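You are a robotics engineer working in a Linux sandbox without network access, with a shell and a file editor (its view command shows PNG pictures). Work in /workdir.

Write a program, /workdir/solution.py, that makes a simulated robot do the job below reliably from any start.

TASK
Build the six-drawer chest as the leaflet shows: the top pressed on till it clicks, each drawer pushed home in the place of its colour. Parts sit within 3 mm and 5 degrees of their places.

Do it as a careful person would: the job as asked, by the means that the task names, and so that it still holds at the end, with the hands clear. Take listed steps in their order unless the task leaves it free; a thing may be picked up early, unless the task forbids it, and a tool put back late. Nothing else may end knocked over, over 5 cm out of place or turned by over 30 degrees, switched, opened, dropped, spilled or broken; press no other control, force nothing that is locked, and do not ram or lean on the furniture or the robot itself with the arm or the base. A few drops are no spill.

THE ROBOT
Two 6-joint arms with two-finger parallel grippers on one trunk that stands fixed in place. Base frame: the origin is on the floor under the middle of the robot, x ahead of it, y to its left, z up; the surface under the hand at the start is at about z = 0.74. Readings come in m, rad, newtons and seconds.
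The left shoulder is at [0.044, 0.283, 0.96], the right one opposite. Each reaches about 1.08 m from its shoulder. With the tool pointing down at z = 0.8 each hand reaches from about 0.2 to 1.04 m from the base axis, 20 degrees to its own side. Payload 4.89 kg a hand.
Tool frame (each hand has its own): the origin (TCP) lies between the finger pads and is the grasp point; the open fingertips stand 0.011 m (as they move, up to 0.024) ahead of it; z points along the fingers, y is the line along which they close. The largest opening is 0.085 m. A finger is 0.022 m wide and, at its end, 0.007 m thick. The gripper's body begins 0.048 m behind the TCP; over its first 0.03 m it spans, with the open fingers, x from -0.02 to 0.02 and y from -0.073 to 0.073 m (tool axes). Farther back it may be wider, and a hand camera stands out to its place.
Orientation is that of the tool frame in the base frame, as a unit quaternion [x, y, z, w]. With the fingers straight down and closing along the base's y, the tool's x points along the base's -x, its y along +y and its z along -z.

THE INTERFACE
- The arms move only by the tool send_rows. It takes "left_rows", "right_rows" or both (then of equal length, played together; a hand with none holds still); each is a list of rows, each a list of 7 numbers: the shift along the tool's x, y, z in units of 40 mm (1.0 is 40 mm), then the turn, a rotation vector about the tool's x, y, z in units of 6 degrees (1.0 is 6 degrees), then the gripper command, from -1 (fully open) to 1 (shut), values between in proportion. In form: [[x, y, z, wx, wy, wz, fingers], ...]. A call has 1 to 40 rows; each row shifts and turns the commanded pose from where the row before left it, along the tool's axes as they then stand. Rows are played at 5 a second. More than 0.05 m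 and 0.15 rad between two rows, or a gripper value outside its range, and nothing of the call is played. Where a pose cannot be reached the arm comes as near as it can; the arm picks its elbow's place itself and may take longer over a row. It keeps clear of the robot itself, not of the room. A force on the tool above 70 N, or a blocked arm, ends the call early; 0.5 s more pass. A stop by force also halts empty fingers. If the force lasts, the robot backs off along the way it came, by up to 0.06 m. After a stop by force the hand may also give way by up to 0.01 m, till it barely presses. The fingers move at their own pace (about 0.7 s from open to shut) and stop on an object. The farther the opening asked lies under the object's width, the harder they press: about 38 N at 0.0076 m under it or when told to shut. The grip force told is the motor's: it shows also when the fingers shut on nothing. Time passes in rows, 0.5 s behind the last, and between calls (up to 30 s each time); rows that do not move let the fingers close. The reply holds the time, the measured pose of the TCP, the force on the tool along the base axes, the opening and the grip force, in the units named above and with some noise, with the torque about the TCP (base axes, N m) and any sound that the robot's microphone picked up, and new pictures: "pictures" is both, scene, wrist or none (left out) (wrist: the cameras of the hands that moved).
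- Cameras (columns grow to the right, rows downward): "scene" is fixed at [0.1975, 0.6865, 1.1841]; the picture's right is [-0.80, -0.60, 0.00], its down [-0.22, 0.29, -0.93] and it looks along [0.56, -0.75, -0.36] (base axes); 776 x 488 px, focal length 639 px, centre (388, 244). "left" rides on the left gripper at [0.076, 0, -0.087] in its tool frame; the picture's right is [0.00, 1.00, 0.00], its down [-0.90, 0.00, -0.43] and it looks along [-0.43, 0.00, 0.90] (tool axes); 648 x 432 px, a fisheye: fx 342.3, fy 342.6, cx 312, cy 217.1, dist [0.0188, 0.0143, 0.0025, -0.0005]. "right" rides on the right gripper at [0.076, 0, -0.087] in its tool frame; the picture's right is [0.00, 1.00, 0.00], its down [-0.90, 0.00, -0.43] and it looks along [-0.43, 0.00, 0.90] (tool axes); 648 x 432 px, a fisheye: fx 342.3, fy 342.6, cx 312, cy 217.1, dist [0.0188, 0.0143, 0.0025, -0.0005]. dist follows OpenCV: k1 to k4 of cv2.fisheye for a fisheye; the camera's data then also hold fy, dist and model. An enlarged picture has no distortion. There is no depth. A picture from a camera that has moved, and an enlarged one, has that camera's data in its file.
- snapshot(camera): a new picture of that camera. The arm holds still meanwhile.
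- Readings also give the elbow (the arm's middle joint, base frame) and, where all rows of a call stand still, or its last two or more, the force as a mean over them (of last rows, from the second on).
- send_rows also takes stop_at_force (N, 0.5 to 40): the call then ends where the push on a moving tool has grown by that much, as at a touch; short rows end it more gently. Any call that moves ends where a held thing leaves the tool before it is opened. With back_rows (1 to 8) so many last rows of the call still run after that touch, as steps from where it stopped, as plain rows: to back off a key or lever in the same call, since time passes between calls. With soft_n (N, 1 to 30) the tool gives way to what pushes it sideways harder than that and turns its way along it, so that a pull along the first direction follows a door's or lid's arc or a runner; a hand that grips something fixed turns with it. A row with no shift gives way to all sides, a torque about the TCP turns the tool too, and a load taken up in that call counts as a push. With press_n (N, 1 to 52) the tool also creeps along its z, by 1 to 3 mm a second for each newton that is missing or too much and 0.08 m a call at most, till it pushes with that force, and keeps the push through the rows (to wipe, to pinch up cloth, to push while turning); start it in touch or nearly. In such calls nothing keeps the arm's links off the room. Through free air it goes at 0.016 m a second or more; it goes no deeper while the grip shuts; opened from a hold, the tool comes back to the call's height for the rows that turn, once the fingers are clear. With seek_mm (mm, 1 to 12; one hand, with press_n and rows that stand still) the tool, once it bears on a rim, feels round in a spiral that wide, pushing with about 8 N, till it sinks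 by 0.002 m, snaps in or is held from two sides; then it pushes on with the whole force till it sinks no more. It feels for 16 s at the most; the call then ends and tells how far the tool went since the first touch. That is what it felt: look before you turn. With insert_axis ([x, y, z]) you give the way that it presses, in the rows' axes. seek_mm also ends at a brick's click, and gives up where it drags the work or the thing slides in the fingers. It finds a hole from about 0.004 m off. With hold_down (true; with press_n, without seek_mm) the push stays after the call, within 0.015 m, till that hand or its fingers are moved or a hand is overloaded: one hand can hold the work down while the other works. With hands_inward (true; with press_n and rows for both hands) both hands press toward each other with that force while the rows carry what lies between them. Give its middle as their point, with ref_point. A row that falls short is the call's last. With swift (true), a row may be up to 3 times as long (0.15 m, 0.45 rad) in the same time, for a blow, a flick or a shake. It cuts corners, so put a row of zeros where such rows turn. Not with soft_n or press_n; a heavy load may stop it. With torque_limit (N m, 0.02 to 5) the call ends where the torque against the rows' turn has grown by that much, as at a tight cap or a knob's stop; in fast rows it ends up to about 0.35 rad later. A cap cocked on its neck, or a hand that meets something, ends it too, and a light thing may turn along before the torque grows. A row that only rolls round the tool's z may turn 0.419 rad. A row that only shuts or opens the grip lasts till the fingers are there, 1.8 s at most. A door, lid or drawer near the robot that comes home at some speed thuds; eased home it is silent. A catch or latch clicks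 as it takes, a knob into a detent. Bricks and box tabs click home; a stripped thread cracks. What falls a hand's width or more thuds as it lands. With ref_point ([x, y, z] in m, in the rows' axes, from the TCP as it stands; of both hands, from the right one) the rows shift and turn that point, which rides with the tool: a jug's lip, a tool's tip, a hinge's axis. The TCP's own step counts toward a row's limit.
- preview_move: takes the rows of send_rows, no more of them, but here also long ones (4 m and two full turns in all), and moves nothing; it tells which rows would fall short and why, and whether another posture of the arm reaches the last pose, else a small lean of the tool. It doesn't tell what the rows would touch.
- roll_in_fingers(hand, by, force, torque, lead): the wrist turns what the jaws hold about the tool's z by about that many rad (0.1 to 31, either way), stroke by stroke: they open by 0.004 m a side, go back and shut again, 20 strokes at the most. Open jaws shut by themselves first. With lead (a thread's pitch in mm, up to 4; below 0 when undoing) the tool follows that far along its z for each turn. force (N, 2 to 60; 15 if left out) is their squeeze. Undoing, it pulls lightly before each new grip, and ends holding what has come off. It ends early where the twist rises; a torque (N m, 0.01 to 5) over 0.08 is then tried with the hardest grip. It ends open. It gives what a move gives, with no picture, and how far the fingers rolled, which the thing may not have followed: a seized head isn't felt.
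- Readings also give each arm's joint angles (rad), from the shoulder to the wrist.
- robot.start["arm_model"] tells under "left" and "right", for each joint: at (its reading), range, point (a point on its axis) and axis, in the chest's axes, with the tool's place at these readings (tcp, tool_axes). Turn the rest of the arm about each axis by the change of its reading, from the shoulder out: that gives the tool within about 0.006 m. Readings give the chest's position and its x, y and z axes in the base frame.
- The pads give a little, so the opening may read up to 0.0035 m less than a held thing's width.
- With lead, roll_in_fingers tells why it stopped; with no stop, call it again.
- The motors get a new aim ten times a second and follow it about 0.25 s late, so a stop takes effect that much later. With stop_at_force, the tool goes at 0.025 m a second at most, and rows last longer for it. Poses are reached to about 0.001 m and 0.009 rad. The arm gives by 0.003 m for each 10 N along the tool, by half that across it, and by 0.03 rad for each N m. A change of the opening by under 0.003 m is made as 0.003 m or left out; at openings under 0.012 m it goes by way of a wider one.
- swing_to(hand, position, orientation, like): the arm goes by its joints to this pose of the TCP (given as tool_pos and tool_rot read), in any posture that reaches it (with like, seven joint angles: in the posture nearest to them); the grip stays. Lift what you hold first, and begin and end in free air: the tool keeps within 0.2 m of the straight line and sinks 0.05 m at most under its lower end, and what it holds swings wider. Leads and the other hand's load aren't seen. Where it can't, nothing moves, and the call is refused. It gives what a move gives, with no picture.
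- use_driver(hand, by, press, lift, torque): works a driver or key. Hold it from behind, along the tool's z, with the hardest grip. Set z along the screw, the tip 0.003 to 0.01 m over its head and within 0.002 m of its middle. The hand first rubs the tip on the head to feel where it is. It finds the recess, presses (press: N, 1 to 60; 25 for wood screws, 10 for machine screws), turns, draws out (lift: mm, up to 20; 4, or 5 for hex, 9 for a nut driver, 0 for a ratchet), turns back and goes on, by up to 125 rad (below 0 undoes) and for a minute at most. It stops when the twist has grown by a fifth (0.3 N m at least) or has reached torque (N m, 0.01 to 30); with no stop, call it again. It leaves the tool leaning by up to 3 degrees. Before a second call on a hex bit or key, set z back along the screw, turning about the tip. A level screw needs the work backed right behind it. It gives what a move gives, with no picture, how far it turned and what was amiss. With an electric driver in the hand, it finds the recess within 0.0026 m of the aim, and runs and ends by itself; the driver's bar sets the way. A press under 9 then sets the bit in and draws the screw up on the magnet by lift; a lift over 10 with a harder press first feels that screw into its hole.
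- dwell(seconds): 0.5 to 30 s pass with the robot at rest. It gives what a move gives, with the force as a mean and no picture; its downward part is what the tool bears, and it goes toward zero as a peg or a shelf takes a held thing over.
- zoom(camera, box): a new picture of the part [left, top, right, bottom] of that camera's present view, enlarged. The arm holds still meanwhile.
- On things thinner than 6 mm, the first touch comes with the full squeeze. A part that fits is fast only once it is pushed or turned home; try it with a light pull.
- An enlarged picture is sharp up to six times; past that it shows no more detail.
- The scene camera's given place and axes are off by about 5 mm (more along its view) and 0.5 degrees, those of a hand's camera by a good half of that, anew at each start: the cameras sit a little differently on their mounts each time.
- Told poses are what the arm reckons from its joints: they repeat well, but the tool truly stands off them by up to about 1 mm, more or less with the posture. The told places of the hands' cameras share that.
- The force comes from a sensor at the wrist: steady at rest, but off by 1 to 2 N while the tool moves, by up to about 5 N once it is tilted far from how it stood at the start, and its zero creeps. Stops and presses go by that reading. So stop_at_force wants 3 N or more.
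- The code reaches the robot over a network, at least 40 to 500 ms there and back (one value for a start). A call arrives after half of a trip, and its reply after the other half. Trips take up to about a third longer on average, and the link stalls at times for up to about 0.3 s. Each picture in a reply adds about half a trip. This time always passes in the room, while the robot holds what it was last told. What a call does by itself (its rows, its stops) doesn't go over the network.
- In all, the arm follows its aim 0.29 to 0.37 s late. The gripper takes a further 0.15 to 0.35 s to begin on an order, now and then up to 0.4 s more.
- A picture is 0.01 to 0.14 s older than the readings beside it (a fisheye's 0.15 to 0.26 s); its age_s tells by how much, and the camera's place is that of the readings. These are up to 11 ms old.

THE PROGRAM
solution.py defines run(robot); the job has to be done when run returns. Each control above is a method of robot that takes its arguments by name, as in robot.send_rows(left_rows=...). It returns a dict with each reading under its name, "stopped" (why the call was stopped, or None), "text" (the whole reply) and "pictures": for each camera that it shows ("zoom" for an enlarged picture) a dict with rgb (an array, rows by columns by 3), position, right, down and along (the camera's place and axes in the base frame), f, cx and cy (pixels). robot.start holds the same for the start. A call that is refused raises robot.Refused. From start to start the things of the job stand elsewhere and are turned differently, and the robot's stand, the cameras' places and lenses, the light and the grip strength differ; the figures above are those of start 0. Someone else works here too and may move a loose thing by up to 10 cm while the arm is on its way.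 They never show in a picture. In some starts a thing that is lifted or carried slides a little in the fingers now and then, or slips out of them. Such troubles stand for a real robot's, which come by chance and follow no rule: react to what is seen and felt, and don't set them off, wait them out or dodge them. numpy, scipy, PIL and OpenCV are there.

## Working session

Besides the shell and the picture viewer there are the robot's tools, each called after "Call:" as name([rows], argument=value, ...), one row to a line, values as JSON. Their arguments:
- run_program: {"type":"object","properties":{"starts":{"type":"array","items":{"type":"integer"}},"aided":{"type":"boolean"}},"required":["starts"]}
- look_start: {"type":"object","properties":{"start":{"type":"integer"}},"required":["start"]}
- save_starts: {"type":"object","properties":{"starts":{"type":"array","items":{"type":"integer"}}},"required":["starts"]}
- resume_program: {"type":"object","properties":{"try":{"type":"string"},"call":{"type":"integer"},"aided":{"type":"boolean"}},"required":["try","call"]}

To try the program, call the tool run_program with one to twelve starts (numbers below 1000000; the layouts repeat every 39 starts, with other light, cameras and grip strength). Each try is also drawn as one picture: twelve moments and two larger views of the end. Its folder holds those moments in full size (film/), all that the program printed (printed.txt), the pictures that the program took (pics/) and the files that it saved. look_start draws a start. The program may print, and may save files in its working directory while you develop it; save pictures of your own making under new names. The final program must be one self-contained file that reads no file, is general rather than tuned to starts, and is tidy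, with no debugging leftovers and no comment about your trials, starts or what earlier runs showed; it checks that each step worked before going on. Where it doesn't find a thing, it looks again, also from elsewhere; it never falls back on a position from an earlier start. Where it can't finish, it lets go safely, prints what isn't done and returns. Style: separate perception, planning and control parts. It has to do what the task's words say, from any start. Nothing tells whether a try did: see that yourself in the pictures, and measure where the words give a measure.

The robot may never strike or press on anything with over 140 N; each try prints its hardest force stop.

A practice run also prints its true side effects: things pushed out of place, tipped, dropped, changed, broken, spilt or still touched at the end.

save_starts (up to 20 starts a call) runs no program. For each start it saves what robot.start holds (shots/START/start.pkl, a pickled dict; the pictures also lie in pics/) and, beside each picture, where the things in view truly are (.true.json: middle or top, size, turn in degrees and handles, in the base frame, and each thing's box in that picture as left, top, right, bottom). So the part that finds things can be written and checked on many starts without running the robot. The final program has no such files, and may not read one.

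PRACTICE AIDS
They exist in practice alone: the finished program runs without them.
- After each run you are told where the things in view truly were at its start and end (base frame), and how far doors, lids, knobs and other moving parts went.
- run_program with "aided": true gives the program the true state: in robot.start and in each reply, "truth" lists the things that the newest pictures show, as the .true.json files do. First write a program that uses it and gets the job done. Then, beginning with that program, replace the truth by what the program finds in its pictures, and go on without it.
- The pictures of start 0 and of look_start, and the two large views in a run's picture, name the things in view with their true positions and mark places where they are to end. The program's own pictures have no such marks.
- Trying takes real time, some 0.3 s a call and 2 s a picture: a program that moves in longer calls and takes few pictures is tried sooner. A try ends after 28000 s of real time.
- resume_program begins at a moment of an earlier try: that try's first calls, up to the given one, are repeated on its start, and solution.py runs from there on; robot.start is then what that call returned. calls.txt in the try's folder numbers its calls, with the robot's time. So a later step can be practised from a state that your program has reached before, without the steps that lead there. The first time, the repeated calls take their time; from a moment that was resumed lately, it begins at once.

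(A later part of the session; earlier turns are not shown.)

```bash
cd /workdir; cat src/p3_planning.py
```

```text
# ======================================================================================
# Planning
# ======================================================================================

class Reach:
    """The geometry of one arm: a turning base, two long links and three wrist joints."""

    SLACK = 10.0                    # kept back from the stretched-out arm
    ROLL_LIMIT = 168.0

    def __init__(self, model, chest_position):
        points, axes = 1000 * (np.array(model["point"]) + chest_position), np.array(model["axis"])
        flat = points - np.outer(points @ axes[1], axes[1])
        self.base = points[0]
        self.aside = (points[6] - points[0]) @ axes[1]
        self.links = np.linalg.norm(flat[3] - flat[1]), np.linalg.norm(flat[4] - flat[3])
        self.wrist_length = abs((points[6] - points[5]) @ axes[5])
        self.tool_length = (1000 * (np.array(model["tcp"]) + chest_position) - points[5]) @ model["tool_axes"][2]

    def posture(self, tool):
        """The base's turn, the end of the forearm, and the two bends of the wrist."""
        last = tool[:3, 3] - self.tool_length * tool[:3, 2]
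        x, y, _ = last - self.base
        swing = np.arctan2(y, x) - np.arcsin(self.aside / max(np.hypot(x, y), 200))
        normal = np.array([-np.sin(swing), np.cos(swing), 0])
        link = np.cross(tool[:3, 2], normal)
        first = last - self.wrist_length * link / np.linalg.norm(link)
        return np.degrees(swing), first - self.aside * normal, first, last

    def spare(self, tool):
        """How much farther the arm could stretch; negative where it cannot take the pose."""
        swing, forearm_end, first, last = self.posture(tool)
        wrist_stretched = abs(tool[:3, 2] @ turn(z=swing)[:3, 1]) > 0.9
        if wrist_stretched or -tool[:3, 0] @ (last - first) / self.wrist_length < np.cos(np.radians(self.ROLL_LIMIT)):
            return -1.0
        return sum(self.links) - self.SLACK - np.linalg.norm(forearm_end - self.base)

    def boxes(self, tool):
        """The forearm and the wrist."""
        _, forearm_end, first, last = self.posture(tool)
        span = forearm_end - self.base
        length = min(np.linalg.norm(span), sum(self.links))
        along = span / np.linalg.norm(span)
        upward = np.array([0, 0, 1]) - along[2] * along
        foot = (length ** 2 + self.links[0] ** 2 - self.links[1] ** 2) / (2 * length)
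        rise = np.sqrt(max(self.links[0] ** 2 - foot ** 2, 0))
        elbow = self.base + foot * along + rise * upward / np.linalg.norm(upward)
        rods = []
        for start, end in ((elbow, forearm_end), (forearm_end, first), (first, last)):
            rod_length = np.linalg.norm(end - start)
            placed = pose(start, Rotation.align_vectors([end - start], [(0, 0, 1)])[0].as_matrix())
            rods.append(Boxes.spanning([((-45, 45), (-45, 45), (-55, rod_length + 45))]).at(placed))
        return Boxes.joined(rods)

    def between(self, start, end, step, angle_step):
        """Poses along a straight line, turning the way round that the wrist allows."""
        def coordinates(tool):
            lean = Rotation.align_vectors([tool[:3, 2]], [(0, 0, -1)])[0]
            swing = self.posture(tool)[0]
            yaw = heading(pose(rotation=lean.inv().as_matrix()) @ tool @ turn(y=180))
            return np.array([*tool[:3, 3], *lean.as_rotvec(degrees=True), swing + wrap(yaw - swing)])

        first = coordinates(start)
        change = coordinates(end) - first
        angle = np.linalg.norm(change[3:6]) + abs(change[6])
        count = int(max(np.linalg.norm(change[:3]) / step, angle / angle_step) - 1e-6) + 1
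        return [pose(each[:3]) @ turn(*each[3:6]) @ tool_pose((0, 0, 0), each[6], 0)
                for each in first + np.outer(np.arange(1, count + 1) / count, change)]


def plan_route(reach, start, goal, clearance, margin=14.0):
    """Corner poses of a free way from start to goal: straight, over the top or by a detour; else None."""
    def raised(tool, height):
        corner = shift(z=max(height - tool[2, 3], 0)) @ tool
        inward = (reach.base - tool[:3, 3]) * (1, 1, 0)
        for _ in range(20):
            if reach.spare(corner) < 0:
                corner = pose(10 * inward / np.linalg.norm(inward)) @ corner
        return corner

    def free(first, last):
        tools = reach.between(first, last, 12, 4)
        for tool in tools[::-4] + tools:
            needed = min(margin, *(room - 0.5 + 0.15 * max(np.linalg.norm(tool[:3, 3] - end[:3, 3]) - 40, 0)
                                   for end, room in ends))
            if reach.spare(tool) < least_spare or clearance(tool) < needed:
                return False
        return True

    ends = [(start, clearance(start)), (goal, clearance(goal))]
    least_spare = min(reach.spare(start), 0) - 3
    if reach.spare(goal) < 0:
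        return None
    if free(start, goal):
        return [goal]
    for height in min(start[2, 3], goal[2, 3]) + np.arange(40, 480, 40):
        corners = [start, raised(start, height), raised(goal, height), goal]
        if all(free(*leg) for leg in (corners[1:3], corners[:2], corners[2:])):
            return corners[1:]
    return detour(reach, start, goal, free)


def detour(reach, start, goal, free, tries=250):
    """Grows free ways out of both ends, through random corners above the line between them, till two meet."""
    def nearest(ways):
        return ways[:1] + sorted(ways[1:], key=lambda way: np.linalg.norm(offset(way[-1], corner)[0]))[:3]

    dice = np.random.default_rng(0)
    line = reach.between(start, goal, 20, 10)
    outward, back = [[start]], [[goal]]
    for _ in range(tries):
        place, stance = (line[dice.choice((0, -1, dice.integers(len(line))))] for _ in range(2))
        corner = pose(place[:3, 3] + dice.uniform((-140, -180, 20), (100, 180, 240)), stance[:3, :3])
        joins = [next((way for way in nearest(ways) if free(way[-1], corner)), None) for ways in (outward, back)]
        if all(joins):
            return [*joins[0][1:], corner, *joins[1][::-1]]
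        for ways, way in zip((outward, back), joins):
            if way:
                ways.append([*way, corner])
    return None


SIGHT = np.array([-0.2, 0, 0.98])   # in the tool's axes, where the fingers leave the hand's camera a free view


def viewing_pose(target, yaw, pitch, distance):
    tool = tool_pose((0, 0, 0), yaw, pitch)
    return pose(target - transform(tool, np.array([76, 0, -87]) + distance * SIGHT)) @ tool


def facing_view(part, blockers, side):
    """The yaw and the pitch, as seen from the other side, that show most of a held part's face."""
    def shown(view):
        direction = tool_pose((0, 0, 0), *view)[:3, :3] @ SIGHT
        hidden = blockers.hide(transform(part.pose, part.shape.inner), part.centre - 300 * direction)
        return round(min(abs(direction @ part.pose[:3, :3] @ part.shape.normal), 0.55) * (1 - hidden.mean()), 1)

    return max(((side * yaw, pitch) for pitch in (40, 10) for yaw in (30, 75, -15)), key=shown)


def most_different(tools, count):
    """Some of the poses, turned as far from one another as they can be."""
    chosen = tools[:1]
    while len(chosen) < min(count, len(tools)):
        chosen.append(max(tools, key=lambda tool: min(np.linalg.norm(offset(tool, each)[1]) for each in chosen)))
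    return chosen


HOVER = 55.0                        # how far from a part a hand begins to close in, and how far it lifts it

# The bench stands in a corner: the two walls and the window with its sill, relative to the frame.
ROOM = Boxes.spanning([((-2000, 600), (-900, -720), (-750, 1500)), ((420, 600), (-900, 1500), (-750, 1500)),
                       ((-2000, -456), (-720, -512), (540, 1500))])


class Scene:
    """What is known to stand on the table."""

    def __init__(self):
        self.frame = None
        self.datum = None           # the frame's pose as the survey found it
        self.parts = []
        self.colours = None         # of the drawers, by row from the bottom and column from the left
        self.leaflet = Boxes.spanning([])
        self.stands = Boxes.spanning([])
        self.homes = []             # the parts as they were laid out
        self.surveyed = False

    @property
    def bodies(self):
        return [self.frame, *self.parts] if self.frame else []

    @property
    def board_height(self):
        return self.frame.pose[2, 3] if self.frame else TABLE_HEIGHT + BOARD_THICKNESS

    def without(self, *bodies):
        return [body for body in self.bodies if body not in bodies]

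    def built_in(self, *ignored):
        return [part for part in self.parts if part.seat is not None and part not in ignored]

    def loose(self, *ignored):
        return [part for part in self.parts if part.seat is None and part not in ignored]

    def missing(self):
        """The kind of each part whose place is not known."""
        return [shape for shape, count in KIT.items() for _ in range(count - sum(part.shape is shape for part in self.parts))]

    def chest(self, *ignored):
        """The frame with what is built into it, as one body."""
        return Body(assembled(self.built_in(*ignored)), self.datum)

    def move_frame(self, frame_pose):
        self.frame.pose = frame_pose
        for part in self.built_in():
            part.pose = frame_pose @ part.seat

    def rests_level(self, body):
        """Whether a part lies the right way up on the board or on its stand."""
        height = self.board_height + (RISER_HEIGHT if body.shape is SHELF else 0)
        return body.pose[2, 2] > 0.999 and abs(body.pose[2, 3] - height) < 3

    def note_homes(self):
        self.homes = [copy.copy(body) for body in self.bodies if self.rests_level(body)]
        self.stands = Boxes.joined(Boxes.spanning(STANDS.get(home.shape, [])).at(home.pose) for home in self.homes)

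    def free_places(self, places, drawers, *spaces):
        """Those of the places where one of the drawers would lie clear of all else, and of the spaces."""
        taken = Boxes.joined([self.obstacles(*drawers if len(drawers) == 1 else ()), *spaces])
        return [place for place in places if DRAWER.hull.at(shift(z=7) @ place).clearance(taken) > 6]

    def resting_places(self, part, taken_from):
        """Where a held part can be put back: where it was taken from, or where one of its kind was laid out."""
        others = Boxes.joined(body.hull for body in self.without(part))
        return [home.pose for home in (Body(part.shape, taken_from), *self.homes)
                if home.shape is part.shape and self.rests_level(home) and home.hull.clearance(others) > -1]

    def lifted_free(self, part):
        """The part's pose at the end of a straight lift that frees it from what it lies among."""
        if not self.rests_level(part):
            obstacles = self.obstacles(part)
            resting = min(part.solid.clearance(obstacles), 0)
            slants = [axis for axis in (*part.pose[:3, :3].T, *-part.pose[:3, :3].T, np.array((-1, 0, 0))) if axis[2] > -0.1]
            for direction in ((0, 0, 1), *(unit(axis + (0, 0, rise)) for rise in (1, 0) for axis in slants)):
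                for way in np.outer(range(5, 170, 5), direction):
                    room = part.solid.at(pose(way)).clearance(obstacles, 15)
                    if room < resting - 1.5:
                        break
                    if room > 12 and np.linalg.norm(way) >= HOVER:
                        return pose(way) @ part.pose
        return shift(z=HOVER) @ part.pose

    @property
    def walls(self):
        return ROOM.at(self.frame.pose) if self.frame else Boxes.spanning([])

    def obstacles(self, *ignored):
        """The table and what is on it; till the survey is done, all that could stand there."""
        height = self.board_height + (-BOARD_THICKNESS if self.surveyed else 255)
        table = Boxes.spanning([((450, 1400), (-1000, 1000), (500, height))])
        return Boxes.joined([table, self.stands, self.leaflet, *(body.hull for body in self.without(*ignored))])


@dataclass
class Step:
    """One part to build in: its seat relative to the frame, and the height of the opening above the seat."""
    title: str
    shape: Shape
    seat: np.ndarray
    colour: str = "grey"
    headroom: float = np.inf

    @property
    def outward(self):
        """The way out of the seat."""
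        return np.array((-1, 0, 0) if self.shape in (SHELF, DRAWER) else (0, 0, 1))

    def suits(self, part):
        return (part.shape, part.colour) == (self.shape, self.colour)


def leaflet_steps(colours):
    """The steps in the leaflet's order, with the drawers' colours by row and column."""
    sides = list(zip(("left", "right"), COLUMNS))
    steps = [Step(f"the {side} upright", UPRIGHT, shift(-1.5, y, FLOOR))
             for side, y in zip(("right", "middle", "left"), POST_ROWS)]
    steps.append(Step("the back sheet", BACK, shift(54.6, 0, FLOOR) @ turn(z=-90)))
    steps.append(Step("the top", TOP, shift(z=POST_TOP)))
    for row, z in zip(("lower", "upper"), RIB_TOPS):
        steps += [Step(f"the {row} {side} shelf", SHELF, shift(FRONT + 1, y, z)) for side, y in sides]
    floors, ceilings = (FLOOR, *np.add(RIB_TOPS, SHELF_THICKNESS)), (*np.subtract(RIB_TOPS, LIP), POST_TOP)
    for row, pair, floor, ceiling in zip(("bottom", "middle", "top"), colours, floors, ceilings):
        steps += [Step(f"the {row} {side} drawer", DRAWER, shift(FRONT, y, floor), colour, ceiling - floor)
                  for (side, y), colour in zip(sides, pair)]
    return steps


def feeding_path(step):
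    """Poses, relative to the seat, that feed a shelf or a drawer in as far as the fingers can follow.

    A shelf goes in well above its ribs. A drawer has little room under the lip of the shelf
    above: tilted, it tucks its upper rear edge under the lip, and then lifts the lower one in.
    """
    if step.shape is SHELF:
        return [shift(-out, 0, 7) for out in (134, 120, 28)]
    low = min(step.headroom - 31.5, 2.0)
    return [shift(x, 0, z) @ turn(y=tilt) @ shift(-112) for x, z, tilt in (
        (-26, low, 10), (-11, low, 10), (-2.2, low, 10), (-2.2, 1.9, 10), (4, 1.7, 5), (14, 1.2, 0), (69, 1.2, 0))]


def way_in(step):
    """Poses, relative to the seat, through which a hand has to be able to carry the step's part."""
    if step.shape in (SHELF, DRAWER):
        return feeding_path(step)
    return [shift(z=z) for z in {UPRIGHT: (0, 134), BACK: (40, 134), TOP: (0, 25)}[step.shape]]


# Places on the board, relative to the frame, where a drawer can wait, and where it can be taken anew the right way round.
SPARE_PLACES = [shift(x, y) @ turn(z=yaw) @ shift(-52) for yaw in (0, -45, -90)
                for y in (*range(-160, -440, -20), 65, -65) for x in (-160, -110, -60, 0)]
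TURNING_PLACES = [shift(-160, -10) @ turn(z=yaw) @ shift(-52) for yaw in (0, 25, -25, 50, -50)]


def lane(step):
    """The space in front of an opening that a part and the fingers need, relative to the frame."""
    return Boxes.spanning([((-170, 0), (-52, 52), (-12, 60))]).at(step.seat)


@dataclass(eq=False)
class Grip:
    """A way to hold a part.

    It has the tool's pose relative to the part, the part's width between the pads, the opening
    before the grasp, and the direction, in the part's axes, that the hand comes from.
    """
    tool: np.ndarray
    width: float
    opening: float
    outward: tuple = (0, 0, 1)

    def approach(self, *distances):
        """The tool's poses, relative to the part, at these distances from the grip."""
        return [pose(distance * np.array(self.outward)) @ self.tool for distance in distances]

    def turned(self, motion):
        return Grip(motion @ self.tool, self.width, self.opening, motion[:3, :3] @ self.outward)

    def swept(self):
        """The space that the gripper takes, relative to the part, as it closes in and grips."""
        opened = gripper_boxes(self.opening)
        return Boxes.joined([gripper_boxes(self.width).at(self.tool), *map(opened.at, self.approach(0, 20, HOVER))])


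UPRIGHT_GRIP = Grip(tool_pose((0, 0, 113), 0, 45), 9, 32)
# The back sheet leaves its rack held by one end of its upper edge, and goes into the frame held by the other.
BACK_GRIPS = Grip(tool_pose((-45, 0, 120), 0, 45), 3, 32), Grip(tool_pose((33, 0, 120), 180, 50), 3, 32)
TOP_GRIPS = [Grip(tool_pose((-1.4, 0, 37), yaw, pitch), 14, 45) for yaw in (-90, 90) for pitch in (0, 12, 24)]
# Across the front end, with the fingertips just clear of the board.
SHELF_GRIP = Grip(tool_pose((5, 0, 14.5), 0, 35), 55.2, 68)


def drawer_grip(along, yaw, pitch, opening=66):
    return Grip(tool_pose((along, 0, 30), yaw, pitch), 53.8, opening)


def drawer_grips():
    """The ways to hold a drawer only to move it: across its body, else by one wall."""
    across = [drawer_grip(along, yaw, pitch, opening) for along, yaw, pitch, opening
              in itertools.product((25, 55, 90), (0, 180), (0, 15, 30), (68, 61))]
    by_side = [Grip(tool_pose((55, side * 25.65, 36), yaw, pitch), 2.5, 16)
               for side, yaw, pitch in itertools.product((-1, 1), (0, 180), (0, 20))]
    by_back = [Grip(tool_pose((109, 0, 36), yaw, pitch), 6, 20) for yaw, pitch in itertools.product((-90, 90), (0, 15))]
    return across, by_side + by_back


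# The grips by which the parts can be built in, and those that take them as they are laid out.
BUILDING_GRIPS = {UPRIGHT: [UPRIGHT_GRIP], BACK: BACK_GRIPS[1:], TOP: TOP_GRIPS, SHELF: [SHELF_GRIP],
                  DRAWER: [drawer_grip(18, 0, 25, opening) for opening in (68, 61)]}
FETCHING_GRIPS = {**BUILDING_GRIPS, BACK: BACK_GRIPS[:1]}


def rim_grips(span, axis):
    """Grips on the four rims of a box that is squeezed along one axis; each comes with its depth."""
    box, axes = Boxes.spanning([span]), np.eye(3)
    middle, half = box.centres[0], box.halves[0]
    width = 2 * half[axis]
    for rim, side, place, pitch, flip, depth in itertools.product(
            {0, 1, 2} - {axis}, (-1, 1), (0, -1, 1), (0, -22.5, 22.5, -45, 45), (1, -1), (4.5, 9, 16, 24)):
        outward, closing = side * axes[rim], flip * axes[axis]
        along = np.cross(closing, -outward)
        spot = middle + outward * half + place * along * np.maximum(half - 14, 0)
        corner = fingertip(width) * np.cos(np.radians(pitch)) + 11 * abs(np.sin(np.radians(pitch)))
        tool = pose(spot + (corner - depth) * outward, np.array([along, closing, -outward]).T) @ turn(y=pitch)
        yield depth, Grip(tool, width, width + 14, outward)


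@functools.cache
def all_grips(shape):
    """The grips that a kind of part allows: those that fetch it, then the deep ones near its middle, then the others."""
    rated = [(min(depth, 16) - 0.08 * np.linalg.norm(grip.tool[:3, 3] - shape.hull.centres[0]), grip)
             for pinch in shape.pinches for depth, grip in rim_grips(*pinch) if grip.swept.clearance(shape.solid, 5) > -0.6]
    return [*FETCHING_GRIPS[shape], *(grip for _, grip in sorted(rated, key=lambda each: -each[0]))]


def meeting_turns(left_grip, right_grip):
    """How a part may be turned while both hands hold it, each from above and from its own side."""
    tools = np.array([left_grip.tool, right_grip.tool])
    wrists = placed(np.array([(0, 0, -150)]), tools)[:, 0]
    aligned = pose(rotation=Rotation.align_vectors(
        [(0, 1, 0), (0, 0, -1)], [wrists[0] - wrists[1], tools[:, :3, 2].sum(0) + 1e-3], (np.inf, 1))[0].as_matrix())
    turns = (turn(z=yaw) @ turn(y=-lean) @ aligned for yaw in (0, 25, -25) for lean in (0, 30, 60, -30))
    return [each for each in turns if (each @ tools)[:, 2, 2].max() < 0.1]


def squared(part_pose, tool, grip):
    """Where a part goes when the pads close on it: square to them and midway between them."""
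    in_hand = inverse(tool) @ part_pose
    normal = in_hand[:3, :3] @ grip.tool[:3, 1]
    motion = pose(rotation=Rotation.align_vectors([(0, 1, 0)], [normal])[0].as_matrix())
    in_hand = motion @ in_hand
    in_hand[1, 3] -= transform(in_hand, grip.tool[:3, 3])[1]
    return tool @ in_hand


def pushing_poses(shape):
    """Ways for the shut fingers to touch a part so as to push it home, relative to the part."""
    def corner_at(point, yaw, pitch):
        return tool_pose(point, yaw, pitch) @ shift(11 * np.sign(pitch), 0, -fingertip(0))

    if shape is SHELF:
        return [corner_at((0, 0, -1), 0, 35)]
    if shape is DRAWER:
        return [corner_at((KNOB[0][0], 0, np.mean(KNOB[2])), 0, 35)]
    point, yaws = ((-1.4, 0, 36), (90, -90)) if shape is TOP else ((0, 0, 118), (0, 180))
    return [tool_pose(point, yaw, pitch) @ shift(-11 * np.sign(pitch), 0, -fingertip(0))
            for pitch in (0, 12, 24, 36) for yaw in yaws]
```

```bash
cd /workdir; cat src/p4_control.py src/p5_job.py
```

```text
# ======================================================================================
# Control
# ======================================================================================

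class Arm:
    """One arm with its gripper and camera."""

    def __init__(self, robot, hand):
        self.robot, self.hand = robot, hand
        self.side = 1 if hand == "left" else -1
        self.reach = Reach(robot.start["arm_model"][hand], robot.start["chest position"])
        self.clicks = 0             # how many were heard during this arm's moves
        self._read(robot.start)
        self.aim = self.tool        # the commanded pose, from which the next row starts
        self.command = -1.0
        self.camera = Camera(robot, hand, self.tool)
        self.held = None
        self.in_hand = None         # the held part's pose relative to the tool
        self.grip = None
        self.taken_from = None      # where the held part rested
        self.dice = np.random.default_rng(1)

    def _read(self, reply):
        def value(name):
            return np.asarray(reply[f"{self.hand}_{name}"], float)

        self.tool = pose(1000 * value("tool_pos"), Rotation.from_quat(value("tool_rot")).as_matrix())
        self.force = value("mean force" if f"{self.hand}_mean force" in reply else "ft_force")
        self.opening = float(np.clip(1000 * value("finger_gap"), 0, FULL_OPENING))
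        self.clicks += any(sound in reply["text"].partition("heard:")[2] for sound in ("snap", "click"))

    def hold(self, body):
        self.held, self.in_hand = body, inverse(self.tool) @ body.pose

    def tool_for(self, part_pose):
        """The tool pose that puts the held part there."""
        return part_pose @ inverse(self.in_hand)

    def present_grip(self):
        """The grip as the held part now sits in the fingers."""
        return self.grip.turned(inverse(self.grip.tool @ self.in_hand))

    def boxes(self, tool=None, opening=None):
        tool = self.tool if tool is None else tool
        gripper = gripper_boxes(self.opening if opening is None else opening)
        return Boxes.joined([gripper.at(tool), self.reach.boxes(tool)])

    def _send(self, rows, aim, **options):
        """Plays rows that end at aim; gives the reason if the robot stopped them."""
        try:
            reply = self.robot.send_rows(**{f"{self.hand}_rows": rows}, pictures="none", **options)
        except self.robot.Refused as refusal:
            raise Trouble(f"a move of the {self.hand} arm was refused: {refusal}") from refusal
        self._read(reply)
        self.aim = self.tool if reply["stopped"] else aim
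        debug_reply(self, reply)  # DBG
        if self.held:
            self.held.pose = self.tool @ self.in_hand
            too_thin_to_tell = self.grip.width < 7
            if "left the tool" in reply["text"] if too_thin_to_tell else self.opening < self.grip.width - 5:
                part, self.held = self.held, None
                raise Lost(part, self.hand, self.taken_from)
        return reply["stopped"]

    def _play(self, poses, **options):
        for start in range(0, len(poses), 40):
            tools = [self.aim, *poses[start:start + 40]]
            steps = np.array([np.concatenate(offset(*pair)) for pair in zip(tools, tools[1:])])
            steps = np.where(np.abs(steps) < 1e-6, 0, steps / (40, 40, 40, 6, 6, 6))
            stopped = self._send([[*step, self.command] for step in steps.tolist()], tools[-1], **options)
            if stopped:
                return stopped
        return None

    def _path(self, corners, step, angle_step, pause):
        poses = [self.aim]
        for corner in corners:
            poses += self.reach.between(poses[-1], corner, step, angle_step) + [corner] * pause
        return poses[1:] + poses[-1:] * (2 - pause)

    def move(self, *corners, step=None):
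        """Goes through free air along straight lines."""
        step = step or (30 if self.held else 45)
        stopped = self._play(self._path(corners, step, min(step / 5, 8), 1))
        if stopped:
            raise Trouble(f"the {self.hand} arm was stopped: {stopped}")
        distance, angle = offset(self.aim, self.tool)
        if np.linalg.norm(distance) > 10:
            self.aim = self.tool
            raise Trouble(f"the {self.hand} arm fell short by {np.linalg.norm(distance):.0f} mm")
        # Each landing scatters a little; only the part of the error that lasts is taken into the aim.
        share = 1.0 if np.linalg.norm(distance) > 1.5 or np.linalg.norm(angle) > 0.7 else 0.25
        self.aim = self.aim @ pose(share * distance) @ turn(*share * angle)

    def feel(self, *corners, force, step):
        """Goes along straight lines till it meets something; tells whether it did."""
        return bool(self._play(self._path(corners, step, max(step / 3, 0.4), 0), stop_at_force=force))

    def press(self, way, force):
        """Aims so far into what the tool touches, then eases off again."""
        start = self.aim
        self.feel(pose(way) @ start, force=force, step=2)
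        self._play(self._path([start], 5, 1, 0))

    def settle(self, part_pose, points, tolerance, tries=10):
        """Brings points of the held part to within tolerance (its own axes) of where part_pose has them.

        The joints stick, so that small corrections do nothing: the arm steps off and lands afresh.
        """
        for attempt in range(tries):
            if attempt:
                signs = self.dice.choice((-1, 1), 3)
                aside = self.tool_for(part_pose @ shift(-1.5, 1.5 * signs[0], 1.5)) @ turn(*0.5 * signs)
                self.move(aside, self.tool_for(part_pose), step=10)
            else:
                self.move(self.tool_for(part_pose), step=10)
            error = transform(inverse(part_pose) @ self.held.pose, points) - points
            if (np.abs(error) <= np.multiply(tolerance, 1 + 0.1 * attempt)).all():
                break
        debug_print("  settled after", attempt + 1, error.round(2).tolist())  # DBG

    def set_opening(self, opening):
        self.command = float(np.clip(1 - 2 * opening / FULL_OPENING, -1, 1))
        self._send([[0.0] * 6 + [self.command]], self.aim)

    def grasp(self, part, grip):
        """Shuts the fingers; tells whether they have the part between them."""
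        self.set_opening(0)
        if abs(self.opening - grip.width + 1) > 4:
            self.set_opening(grip.opening)
            return False
        self.grip, self.taken_from = grip, part.pose
        part.pose = squared(part.pose, self.tool, grip)
        self.hold(part)
        return True

    def let_go(self, opening):
        self.held = None
        self.set_opening(opening)
# ======================================================================================
# The job
# ======================================================================================

class Cell:
    """Both arms and the scene: safe travel, and looking at things."""

    def __init__(self, robot):
        self.robot = robot
        self.arms = {hand: Arm(robot, hand) for hand in ("left", "right")}
        self.left, self.right = self.arms.values()
        self.scene = Scene()

    @property
    def clicks(self):
        return self.left.clicks + self.right.clicks

    def other(self, arm):
        return self.right if arm is self.left else self.left

    def clearance_for(self, arm):
        """A function that tells how clear the arm and its load would be at a tool pose."""
        obstacles = Boxes.joined([self.scene.obstacles(arm.held), self.scene.walls])
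        neighbour = self.other(arm).boxes()

        def clearance(tool):
            load = [arm.held.shape.hull.at(tool @ arm.in_hand)] if arm.held else []
            moving = Boxes.joined([arm.boxes(tool), *load])
            return min(moving.clearance(obstacles), moving.clearance(neighbour) - 15)
        return clearance

    def route(self, arm, goal):
        return plan_route(arm.reach, arm.aim, goal, self.clearance_for(arm))

    def travel(self, arm, goal):
        corners = self.route(arm, goal)
        if corners is None and not self.other(arm).held:
            self.park(self.other(arm))
            corners = self.route(arm, goal)
        if corners is None:
            raise Trouble(f"the {arm.hand} arm has no free way to {goal[:3, 3].round()}")
        arm.move(*corners)

    def home(self, arm):
        """Where an arm waits: out of the other's way, and the right one clear of the window."""
        middle = self.scene.frame.pose[1, 3] if self.scene.frame else 0
        return tool_pose((470, middle + (500 if arm is self.left else -280), 1120), 0, 0)

    def park(self, arm):
        home = self.home(arm)
        if np.linalg.norm(offset(arm.tool, home)[0]) > 10:
            corners = self.route(arm, home)
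            if corners is None:
                raise Trouble(f"the {arm.hand} arm has no free way back")
            arm.move(*corners)

    def look(self, arm, points):
        blockers = Boxes.joined(gripper_boxes(each.opening).at(each.tool) for each in self.arms.values())
        return arm.camera.look(arm.tool, points, blockers)

    def viewpoints(self, arm, target, distances, yaw, pitch):
        """The poses from which the arm can view the target, the near ones in the given direction first."""
        clearance = self.clearance_for(arm)
        choices = sorted(itertools.product(spread(90, 15), range(0, 60, 10), distances),
                         key=lambda each: np.hypot((each[0] - yaw) / 2, each[1] - pitch) + each[2] / 4)
        tools = (viewing_pose(target, *choice) for choice in choices)
        return (tool for tool in tools if arm.reach.spare(tool) > 10 and clearance(tool) > 15)

    def go_to_view(self, arm, target, distance, yaw=0, pitch=10):
        for tool in itertools.islice(self.viewpoints(arm, target, distance + np.array([0, 45, 90]), yaw, pitch), 10):
            corners = self.route(arm, tool)
            if corners:
                return arm.move(*corners)
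        raise Trouble(f"the {arm.hand} camera finds no place to view {np.round(target)} from")

    def view_region(self, arm, middle, half_size, yaw=0, pitch=10):
        """A picture of a level rectangle."""
        self.go_to_view(arm, middle, 430, yaw, pitch)
        return self.look(arm, middle + grid((-1, 1), (-1, 1), (0,)) * (*half_size, 0))

    def views_around(self, arm, middle, points, count):
        """Pictures of the points from up to count sides that differ as much as they can."""
        self.park(self.other(arm))
        tools = most_different(list(self.viewpoints(arm, middle, [360, 440], 0, 0)), count)
        views = []
        for tool in sorted(tools, key=lambda each: arm.side * heading(each @ turn(y=180))):
            corners = self.route(arm, tool)
            if corners:
                arm.move(*corners)
                views.append(self.look(arm, points))
        return views

    def nearer_arm(self, point):
        return self.left if point[1] > 0 else self.right


class Survey:
    """Finds the frame, calibrates the cameras on it, finds the parts and reads the leaflet."""

    def __init__(self, cell):
        self.cell, self.scene = cell, cell.scene

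    def run(self):
        for _ in range(3):
            try:
                self.find_frame()
                self.calibrate()
                self.read_leaflet()
                self.find_parts()
                break
            except Trouble as trouble:
                print(f"The survey: {trouble}")
        else:
            raise Trouble("the survey did not succeed")
        self.scene.note_homes()

    def find_frame(self):
        cell = self.cell
        for y, yaw in ((-80, 0), (160, 0), (-260, 0), (-80, 30), (160, -30)):
            middle = np.array([820, y, self.scene.board_height])
            arm = cell.nearer_arm(middle)
            cell.park(cell.other(arm))
            view = cell.view_region(arm, middle + (0, 0, 50), (160, 200), yaw)
            poses = level_poses(FRAME, [view], middle, (160, 200), spread(20, 5))
            found = find(FRAME, [view], poses, 1, arm_error=(3, 0.3))
            if found:
                self.scene.frame = found[0]
                return
        raise Trouble("the chest's frame is not to be seen")

    def calibrate(self):
        """Views the frame from several sides, which tells both its place and the cameras' mounting."""
        cell, frame = self.cell, self.scene.frame
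        middle, corners = transform(frame.pose, (0, 0, 65)), frame.hull.corners()
        by_arm = [cell.views_around(arm, middle, corners, 4) for arm in (cell.right, cell.left)]
        views = [*by_arm[0], *by_arm[1]]
        freedom = {frame: ((6, 6, 6, FIXED, FIXED, 2), (0, 0, 0))}
        refine(views, [frame], freedom, (4, 4, *COARSE_TO_FINE, 0.12), arm_error=(0.3, 0.03), mount_error=(6, 0.4))
        debug_print("frame", describe(frame.pose), [round(support(frame, [view]), 2) for view in views])  # DBG
        debug_print("mounts", [describe(arm.camera.mount_error) for arm in cell.arms.values()])  # DBG
        if any(len(each) < 3 or support(frame, each) < FOUND for each in by_arm):
            raise Trouble("the pictures of the frame do not agree")
        self.scene.datum = frame.pose

    def read_leaflet(self):
        """Reads the drawers' colours from two places, which also tells where the leaflet stands."""
        cell, frame = self.cell, self.scene.frame
        readings, sightlines = [], []
        for y, yaw in ((-250, 0), (-250, -30), (-400, 0), (-100, 0), (-250, 30), (100, 0), (300, 0), (300, 30)):
            middle = transform(frame.pose, (150, y, 40))
            arm = cell.nearer_arm(middle)
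            cell.park(cell.other(arm))
            cell.go_to_view(arm, middle, 330, yaw, 30)
            wide = cell.look(arm, middle + np.array([(0, -170, -40), (0, 170, 60)]))
            glimpse = read_leaflet(wide, least_fill=0.1)
            if not glimpse:
                continue
            spot = wide.pose[:3, 3] + 330 * wide.ray(glimpse[1])
            close = cell.look(arm, spot + np.array([(0, -55, 0), (0, 55, 0)]))
            reading = read_leaflet(close, least_fill=0.3)
            if reading:
                readings.append(reading[0])
                sightlines.append((close.pose[:3, 3], close.ray(reading[1])))
                if readings.count(reading[0]) == 2:
                    drawing = triangulate(sightlines)
                    self.scene.colours = reading[0]
                    self.scene.leaflet = LEAFLET.at(pose(drawing))
                    debug_print("leaflet", reading[0], drawing.round())  # DBG
                    return
        raise Trouble("the leaflet's drawing of the finished chest cannot be read")

    def find_parts(self):
        """Looks all over the board, and from other sides as long as a loose part is missing."""
        cell, scene = self.cell, self.scene
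        remembered, scene.parts = scene.loose(), scene.built_in()
        scene.surveyed = False
        views = []
        for sweep, (yaw, x) in enumerate(((0, -80), (0, 90), (35, -40), (-35, -120), (-35, 90))):
            for y in (-380, -220, -40, 180, 340)[::-1 if sweep % 2 else 1]:
                middle = transform(scene.frame.pose, (x, y, 20))
                arm = cell.nearer_arm(middle)
                cell.park(cell.other(arm))
                views.append(cell.view_region(arm, middle, (170, 170), yaw))
            self.find_resting(views[-5:], remembered)
            while sweep and scene.missing() and self.find_fallen(views):
                self.find_resting(views[:5], remembered)
            if not scene.missing():
                break
        else:
            print("Not seen:", ", ".join(shape.name for shape in scene.missing()))
        scene.surveyed = True

    def find_resting(self, views, remembered):
        """Adds the missing parts that are where they were, or that rest level on the board or on their stands."""
        scene = self.scene
        for shape in KIT:
            likely = [part.pose for part in remembered if part.shape is shape and stands_free(part, scene.bodies)]
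            middle = transform(scene.frame.pose, (-70, 0, RISER_HEIGHT if shape is SHELF else 0))
            racks_known = remembered and shape in (UPRIGHT, BACK)
            for yaws in (spread(180, 5)[:-1],) if shape is DRAWER else (spread(15, 5), spread(90, 5)[:-1]):
                count = scene.missing().count(shape)
                if count:
                    poses = level_poses(shape, [] if racks_known else views, middle, (220, 520), yaws)
                    found = find(shape, views, poses, count, scene.bodies, likely)
                    scene.parts, likely = scene.parts + found, []
                    debug_print("found", [(each.name, describe(inverse(scene.frame.pose) @ each.pose)) for each in found])  # DBG

    def find_fallen(self, views):
        """Adds one missing part that lies anyhow, after a look at it from all sides; tells whether there was one."""
        cell, scene = self.cell, self.scene
        corners = space_corners(views)
        corners = corners[Boxes.joined([scene.leaflet, *(body.hull for body in scene.bodies)]).distances(corners[:, :3, 3]) > 2]
        candidates = [each for shape in KIT if shape in scene.missing()
                      for each in fallen_candidates(shape, views, corners, scene.bodies)]
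        for _, part in sorted(candidates, key=lambda each: -each[0])[:2]:
            points = (part.hull.corners()[:, None] + 12 * CORNER_SIGNS).reshape(-1, 3)
            close = [view for arm in cell.arms.values() for view in cell.views_around(arm, part.centre, points, 3)]
            views += close
            rating = right_way_up(part, close, scene.bodies)
            debug_print("fallen", part.name, round(rating, 2), describe(inverse(scene.frame.pose) @ part.pose), len(close))  # DBG
            debug_draw("fallen " + part.name, close, [part], scene.bodies)  # DBG
            if rating >= FOUND and stands_free(part, scene.bodies):
                scene.parts.append(part)
                return True
        return False
```

```bash
cd /workdir; cat src/p6_handle.py
```

```text
class Handler:
    """Takes parts up, measures them in the fingers, passes them from hand to hand and puts them down.

    A hold is a pair of an arm and a grip.
    """

    def __init__(self, cell):
        self.cell, self.scene = cell, cell.scene
        self.tried = set()          # grips that have had their turn on a fallen part

    def room(self, arm, tool, opening, part):
        """How clear the arm would be of the scene, but for the part, and of the other arm at its home."""
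        boxes, other = arm.boxes(tool, opening), self.cell.other(arm)
        return min(boxes.clearance(self.scene.obstacles(part)), boxes.clearance(self.scene.walls) - 14,
                   boxes.clearance(other.boxes(self.cell.home(other))) - 35)

    def ease_at(self, arm, part, tools, opening):
        """How easily the arm can work on the part at the tool poses; negative if it cannot."""
        ease = min(6, *(arm.reach.spare(tool) / 8 for tool in tools))
        for tool in tools:
            if ease > 0:
                ease = min(ease, self.room(arm, tool, opening, part) - 1)
        return ease

    def ease(self, arm, part, grip, places):
        """How easily the arm can take the part by this grip and bring it to the places."""
        ease = self.ease_at(arm, part, [part.pose @ tool for tool in grip.approach(0, 18, 36, HOVER)], grip.opening)
        if ease > 0 and self.room(arm, part.pose @ grip.tool, grip.width, part) < 0:
            return -1.0
        return min(ease, self.ease_at(arm, part, [place @ grip.tool for place in places], grip.width + 10)) if ease > 0 else ease

    def easiest(self, parts, grips, places):
        """The arm, part and grip that suit best, or None; of equals, the nearest part and the arm on its side."""
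        def merit(arm, part, grip):
            distance = np.linalg.norm(offset(self.scene.frame.pose, part.pose)[0])
            liking = 1 + 0.02 * (arm is self.cell.nearer_arm(part.centre)) - distance / 5000
            return liking * self.ease(arm, part, grip, [lifted[part], *places])

        lifted = {part: self.scene.lifted_free(part) for part in parts}
        ways = list(itertools.product(self.cell.arms.values(), parts, grips))
        merits = [merit(*way) for way in ways]
        debug_print("  eases", np.round(merits, 1).tolist() if len(merits) < 20 else max(merits))  # DBG
        return ways[np.argmax(merits)] if ways and max(merits) > 0 else None

    def goals(self, part, grips, places):
        """The holds that can bring the part to the places; each maps to its grip and the half turn that it allows for."""
        return {(arm, grip.turned(symmetry)): (grip, symmetry)
                for symmetry, grip, arm in itertools.product(part.shape.symmetries, grips, self.cell.arms.values())
                if self.ease_at(arm, part, [place @ grip.tool for place in places], grip.width + 10) > 0}

    def meeting(self, part, *holds):
        """A pose of the part over the board, as low as may be, where two holds can have it at once; else None."""
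        def clear(place):
            tools = [[place @ tool for tool in grip.approach(0, HOVER)] for _, grip in holds]
            if any(arm.reach.spare(tool) < 15 for (arm, _), pair in zip(holds, tools) for tool in pair):
                return False
            links = [Boxes.joined(map(arm.reach.boxes, pair)) for (arm, _), pair in zip(holds, tools)]
            hands = [grip.swept.at(place) for _, grip in holds]
            return (Boxes.joined([*links, *hands, part.shape.hull.at(place)]).clearance(self.scene.obstacles(part), 25) > 20
                    and all(links[i].clearance(Boxes.joined([links[1 - i], hands[1 - i]]), 35) > 30 for i in (0, 1)))

        (left, left_grip), (right, right_grip) = sorted(holds, key=lambda hold: -hold[0].side)
        if left is right or left_grip.swept.clearance(right_grip.swept, 15) < 12:
            return None
        x = self.scene.frame.pose[0, 3] - 160
        places = (shift(x, 0, self.scene.board_height + height) @ rotation @ pose(-part.shape.centre)
                  for rotation in meeting_turns(left_grip, right_grip) for height in (130, 180, 230))
        return next(filter(clear, places), None)

    def relay(self, part, firsts, goals):
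        """The shortest chain of holds that passes the part from one of the firsts to one of the goals; else None."""
        chains = [[goal] for goal in goals]
        for _ in range(3):
            for first, chain in itertools.product(firsts, chains):
                if self.meeting(part, first, chain[0]) is not None:
                    return [first, *chain]
            longer = ([(self.cell.other(chain[0][0]), grip), *chain] for grip in all_grips(part.shape)[::5] for chain in chains[:6])
            chains = list(itertools.islice((chain for chain in longer if self.meeting(part, *chain[:2]) is not None), 40))
        return None

    def take(self, parts, grips, places):
        """Takes up one of the parts by one of the grips, such that it can be brought to the places; gives the arm or None."""
        way = self.easiest(parts, grips, places)
        if way:
            self.pick(*way)
        return way and way[0]

    def take_and_pass(self, parts, grips, places):
        """The same, where a part has to be taken some other way first and passed from hand to hand."""
        for least_ease, part in itertools.product((2, 0), parts):
            goals, lifted = self.goals(part, grips, places), self.scene.lifted_free(part)
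            firsts = ((arm, grip) for grip in all_grips(part.shape) for arm in self.cell.arms.values()
                      if grip not in self.tried and self.ease(arm, part, grip, [lifted]) > least_ease)
            chain = goals and self.relay(part, list(itertools.islice(firsts, 40)), goals)
            if chain:
                debug_print("  chain", [(arm.hand, describe(grip.tool), grip.width) for arm, grip in chain])  # DBG
                arm, grip = chain[0]
                if not self.scene.rests_level(part):
                    self.tried.add(grip)
                self.pick(arm, part, grip)
                return self.pass_on(arm, goals)
        return None

    def move_drawer(self, drawers, places):
        """Puts one of the drawers at the first of the places that a hand can bring it to; gives it, or None."""
        across, by_wall = drawer_grips()
        for take, grips in ((self.take, across), (self.take, by_wall), (self.take_and_pass, across[::5])):
            by_relay = take == self.take_and_pass
            able = drawers if by_relay else [drawer for drawer in drawers if self.easiest([drawer], grips, [])]
            for place in places[:3 if by_relay else None] if able else ():
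                arm = take(able, grips, [place, shift(z=HOVER) @ place])
                if arm:
                    drawer = arm.held
                    self.put_down(arm, place)
                    return drawer
        return None

    def still_there(self, arm, part):
        """Looks at a resting part once more; tells whether it is where it was thought to be."""
        view, others = self.cell.look(arm, part.hull.corners()), self.scene.without(part)
        seen = Body(part.shape, part.pose)
        refine([view], [seen], resting_freedom(seen), COARSE_TO_FINE, others)
        rating = support(seen, [view], others, least=0.1)
        debug_print("  still there", part.name, round(rating, 2), describe(inverse(part.pose) @ seen.pose))  # DBG
        debug_draw("there " + part.name, [view], [seen], others)  # DBG
        if rating >= FOUND:
            if len(part.shape.marks):
                right_way_round(seen, [view], others)
            part.pose = seen.pose
        return rating >= FOUND

    def close_in(self, arm, part, grip):
        """From a little way off, goes in and grips the part."""
        outside, goal = (part.pose @ tool for tool in grip.approach(HOVER, 0))
        arm.move(outside)
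        met = arm.feel(goal, force=6, step=5)
        if met or not arm.grasp(part, grip):
            arm.move(outside, step=15)
            raise Trouble(f"the {arm.hand} hand {'met something on its way to' if met else 'did not close on'} the {part.name}")

    def pick(self, arm, part, grip):
        """Grips a part and lifts it; one that has fallen is drawn out by feel."""
        cell, planned, level = self.cell, part.pose, self.scene.rests_level(part)
        cell.park(cell.other(arm))
        arm.set_opening(grip.opening)
        cell.travel(arm, part.pose @ grip.approach(HOVER)[0])
        if level and not (self.still_there(arm, part) and np.linalg.norm(offset(planned, part.pose)[0]) < 10):
            raise Trouble(f"the {part.name} is no longer where it was")
        lift = self.scene.lifted_free(part) @ inverse(part.pose)
        self.close_in(arm, part, grip)
        if level:
            arm.move(lift @ arm.aim, step=12)
        elif arm.feel(lift @ arm.aim, force=10, step=5):
            self.release(arm)
            raise Trouble(f"the {part.name} is caught where it lies")
        if not self.measure(arm, part.hull.corners()) and level:
            raise Trouble(f"the {part.name} is not seen in the fingers")

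    def release(self, arm, opening=None, away=None):
        """Lets go and backs off, by default just as the hand closed in."""
        away = HOVER * arm.held.pose[:3, :3] @ arm.grip.outward if away is None else away
        arm.let_go(opening or arm.grip.opening)
        arm.move(pose(away) @ arm.aim, step=15)

    def pass_on(self, arm, goals):
        """Passes the held part from hand to hand till one of the goals has it; gives that arm."""
        part = arm.held
        for _ in range(4):
            arm = self.hand_over(arm, goals)
            if (arm, arm.grip) in goals:
                arm.grip, symmetry = goals[arm, arm.grip]
                part.pose = part.pose @ symmetry
                arm.hold(part)
                return arm
        raise Trouble(f"the {part.name} does not come into a grip that suits")

    def hand_over(self, giver, goals):
        """Holds the part out, measures it there, and lets the other hand take it on its way to the goals; gives that arm."""
        def hold_out():
            chain = self.relay(part, [(giver, giver.present_grip())], goals)
            if not chain:
                raise Trouble(f"the other hand cannot take the {part.name} as it sits in the fingers")
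            debug_print("  hold out", [(arm.hand, describe(grip.tool), grip.width) for arm, grip in chain], describe(self.meeting(part, *chain[:2])))  # DBG
            cell.travel(giver, giver.tool_for(self.meeting(part, *chain[:2])))
            return chain[1][1]

        cell, part, taker = self.cell, giver.held, self.cell.other(giver)
        taker.set_opening(hold_out().opening)
        cell.go_to_view(taker, part.centre, 300, *facing_view(part, giver.boxes(), giver.side))
        self.gauge(giver, part.hull.corners(), taker)
        grip = hold_out()
        taker.set_opening(grip.opening)
        cell.travel(taker, part.pose @ grip.approach(HOVER)[0])
        self.close_in(taker, part, grip)
        taker.taken_from = giver.taken_from
        self.release(giver)
        cell.park(giver)
        return taker

    def lower(self, arm, place):
        """Brings the held part from above to a place near the board, feeling for what may have come to lie there."""
        above = arm.tool_for(shift(z=max(self.scene.board_height + 48 - place[2, 3], 0)) @ place)
        self.cell.travel(arm, above)
        if arm.feel(arm.tool_for(place), force=5, step=5):
            arm.move(above, step=15)
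            raise Trouble(f"the {arm.held.name} met something on its way down")

    def put_down(self, arm, place):
        part = arm.held
        self.lower(arm, shift(z=RACK_HEIGHT + 6) @ place)
        self.measure(arm, part.hull.corners())
        arm.settle(shift(z=RACK_HEIGHT + 4) @ place, part.shape.inner[[0, -1]], (1, 0.5, 1.5))
        self.set_down(arm, place[2, 3])
        part.pose = shift(*part.pose[:2, 3], place[2, 3]) @ turn(z=heading(part.pose))

    def set_down(self, arm, height):
        """Lowers the held part straight down till it rests, at that height at the lowest, and lets go."""
        arm.feel(shift(z=height - 1 - arm.held.pose[2, 3]) @ arm.aim, force=4, step=3)
        self.release(arm)

    def put_back(self, arm):
        """Returns the held part to a resting place, by way of the other hand if need be."""
        part = arm.held
        ways_down = [[place, shift(z=HOVER) @ place] for place in self.scene.resting_places(part, arm.taken_from)]
        for places in ways_down:
            if self.ease_at(arm, part, [*map(arm.tool_for, places)], arm.grip.opening) > -0.5:
                return self.put_down(arm, places[0])
        for places in ways_down:
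            goals = self.goals(part, FETCHING_GRIPS[part.shape], places)
            if goals:
                return self.put_down(self.pass_on(arm, goals), places[0])
        raise Trouble(f"there is no place to put the {part.name} back")

    def gauge(self, arm, points, helper=None, places=()):
        """Measures the held part, and checks that, as it sits in the fingers, it can be brought to the places."""
        part = arm.held
        if not self.measure(arm, points, helper):
            raise Trouble(f"the {part.name} is not seen where the fingers should have it")
        for tool in map(arm.tool_for, places):
            if arm.reach.spare(tool) < -Reach.SLACK / 2 or self.room(arm, tool, arm.opening, part) < 0:
                raise Trouble(f"the {part.name} sits askew in the fingers")

    def measure(self, arm, points, helper=None):
        """Measures the held part against the chest, in pictures of the given points; tells whether it was seen."""
        part, scene, chest = arm.held, self.scene, self.scene.chest()
        views = [self.cell.look(each, points) for each in (arm, helper) if each]
        seen = Body(part.shape, part.pose)
        rating = fit_held(seen, arm.tool, arm.grip.outward, chest, views, scene.loose(part))
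        debug_print("  gauge", part.name, round(rating, 2), "moved", describe(inverse(part.pose) @ seen.pose), "frame", describe(chest.pose))  # DBG
        debug_print("        part in frame", describe(inverse(chest.pose) @ seen.pose))  # DBG
        debug_draw("gauge " + part.name, views, [seen, chest], scene.loose(part))  # DBG
        if rating >= FOUND:
            scene.move_frame(chest.pose)
            part.pose = seen.pose
            arm.hold(part)
        return rating >= FOUND
```

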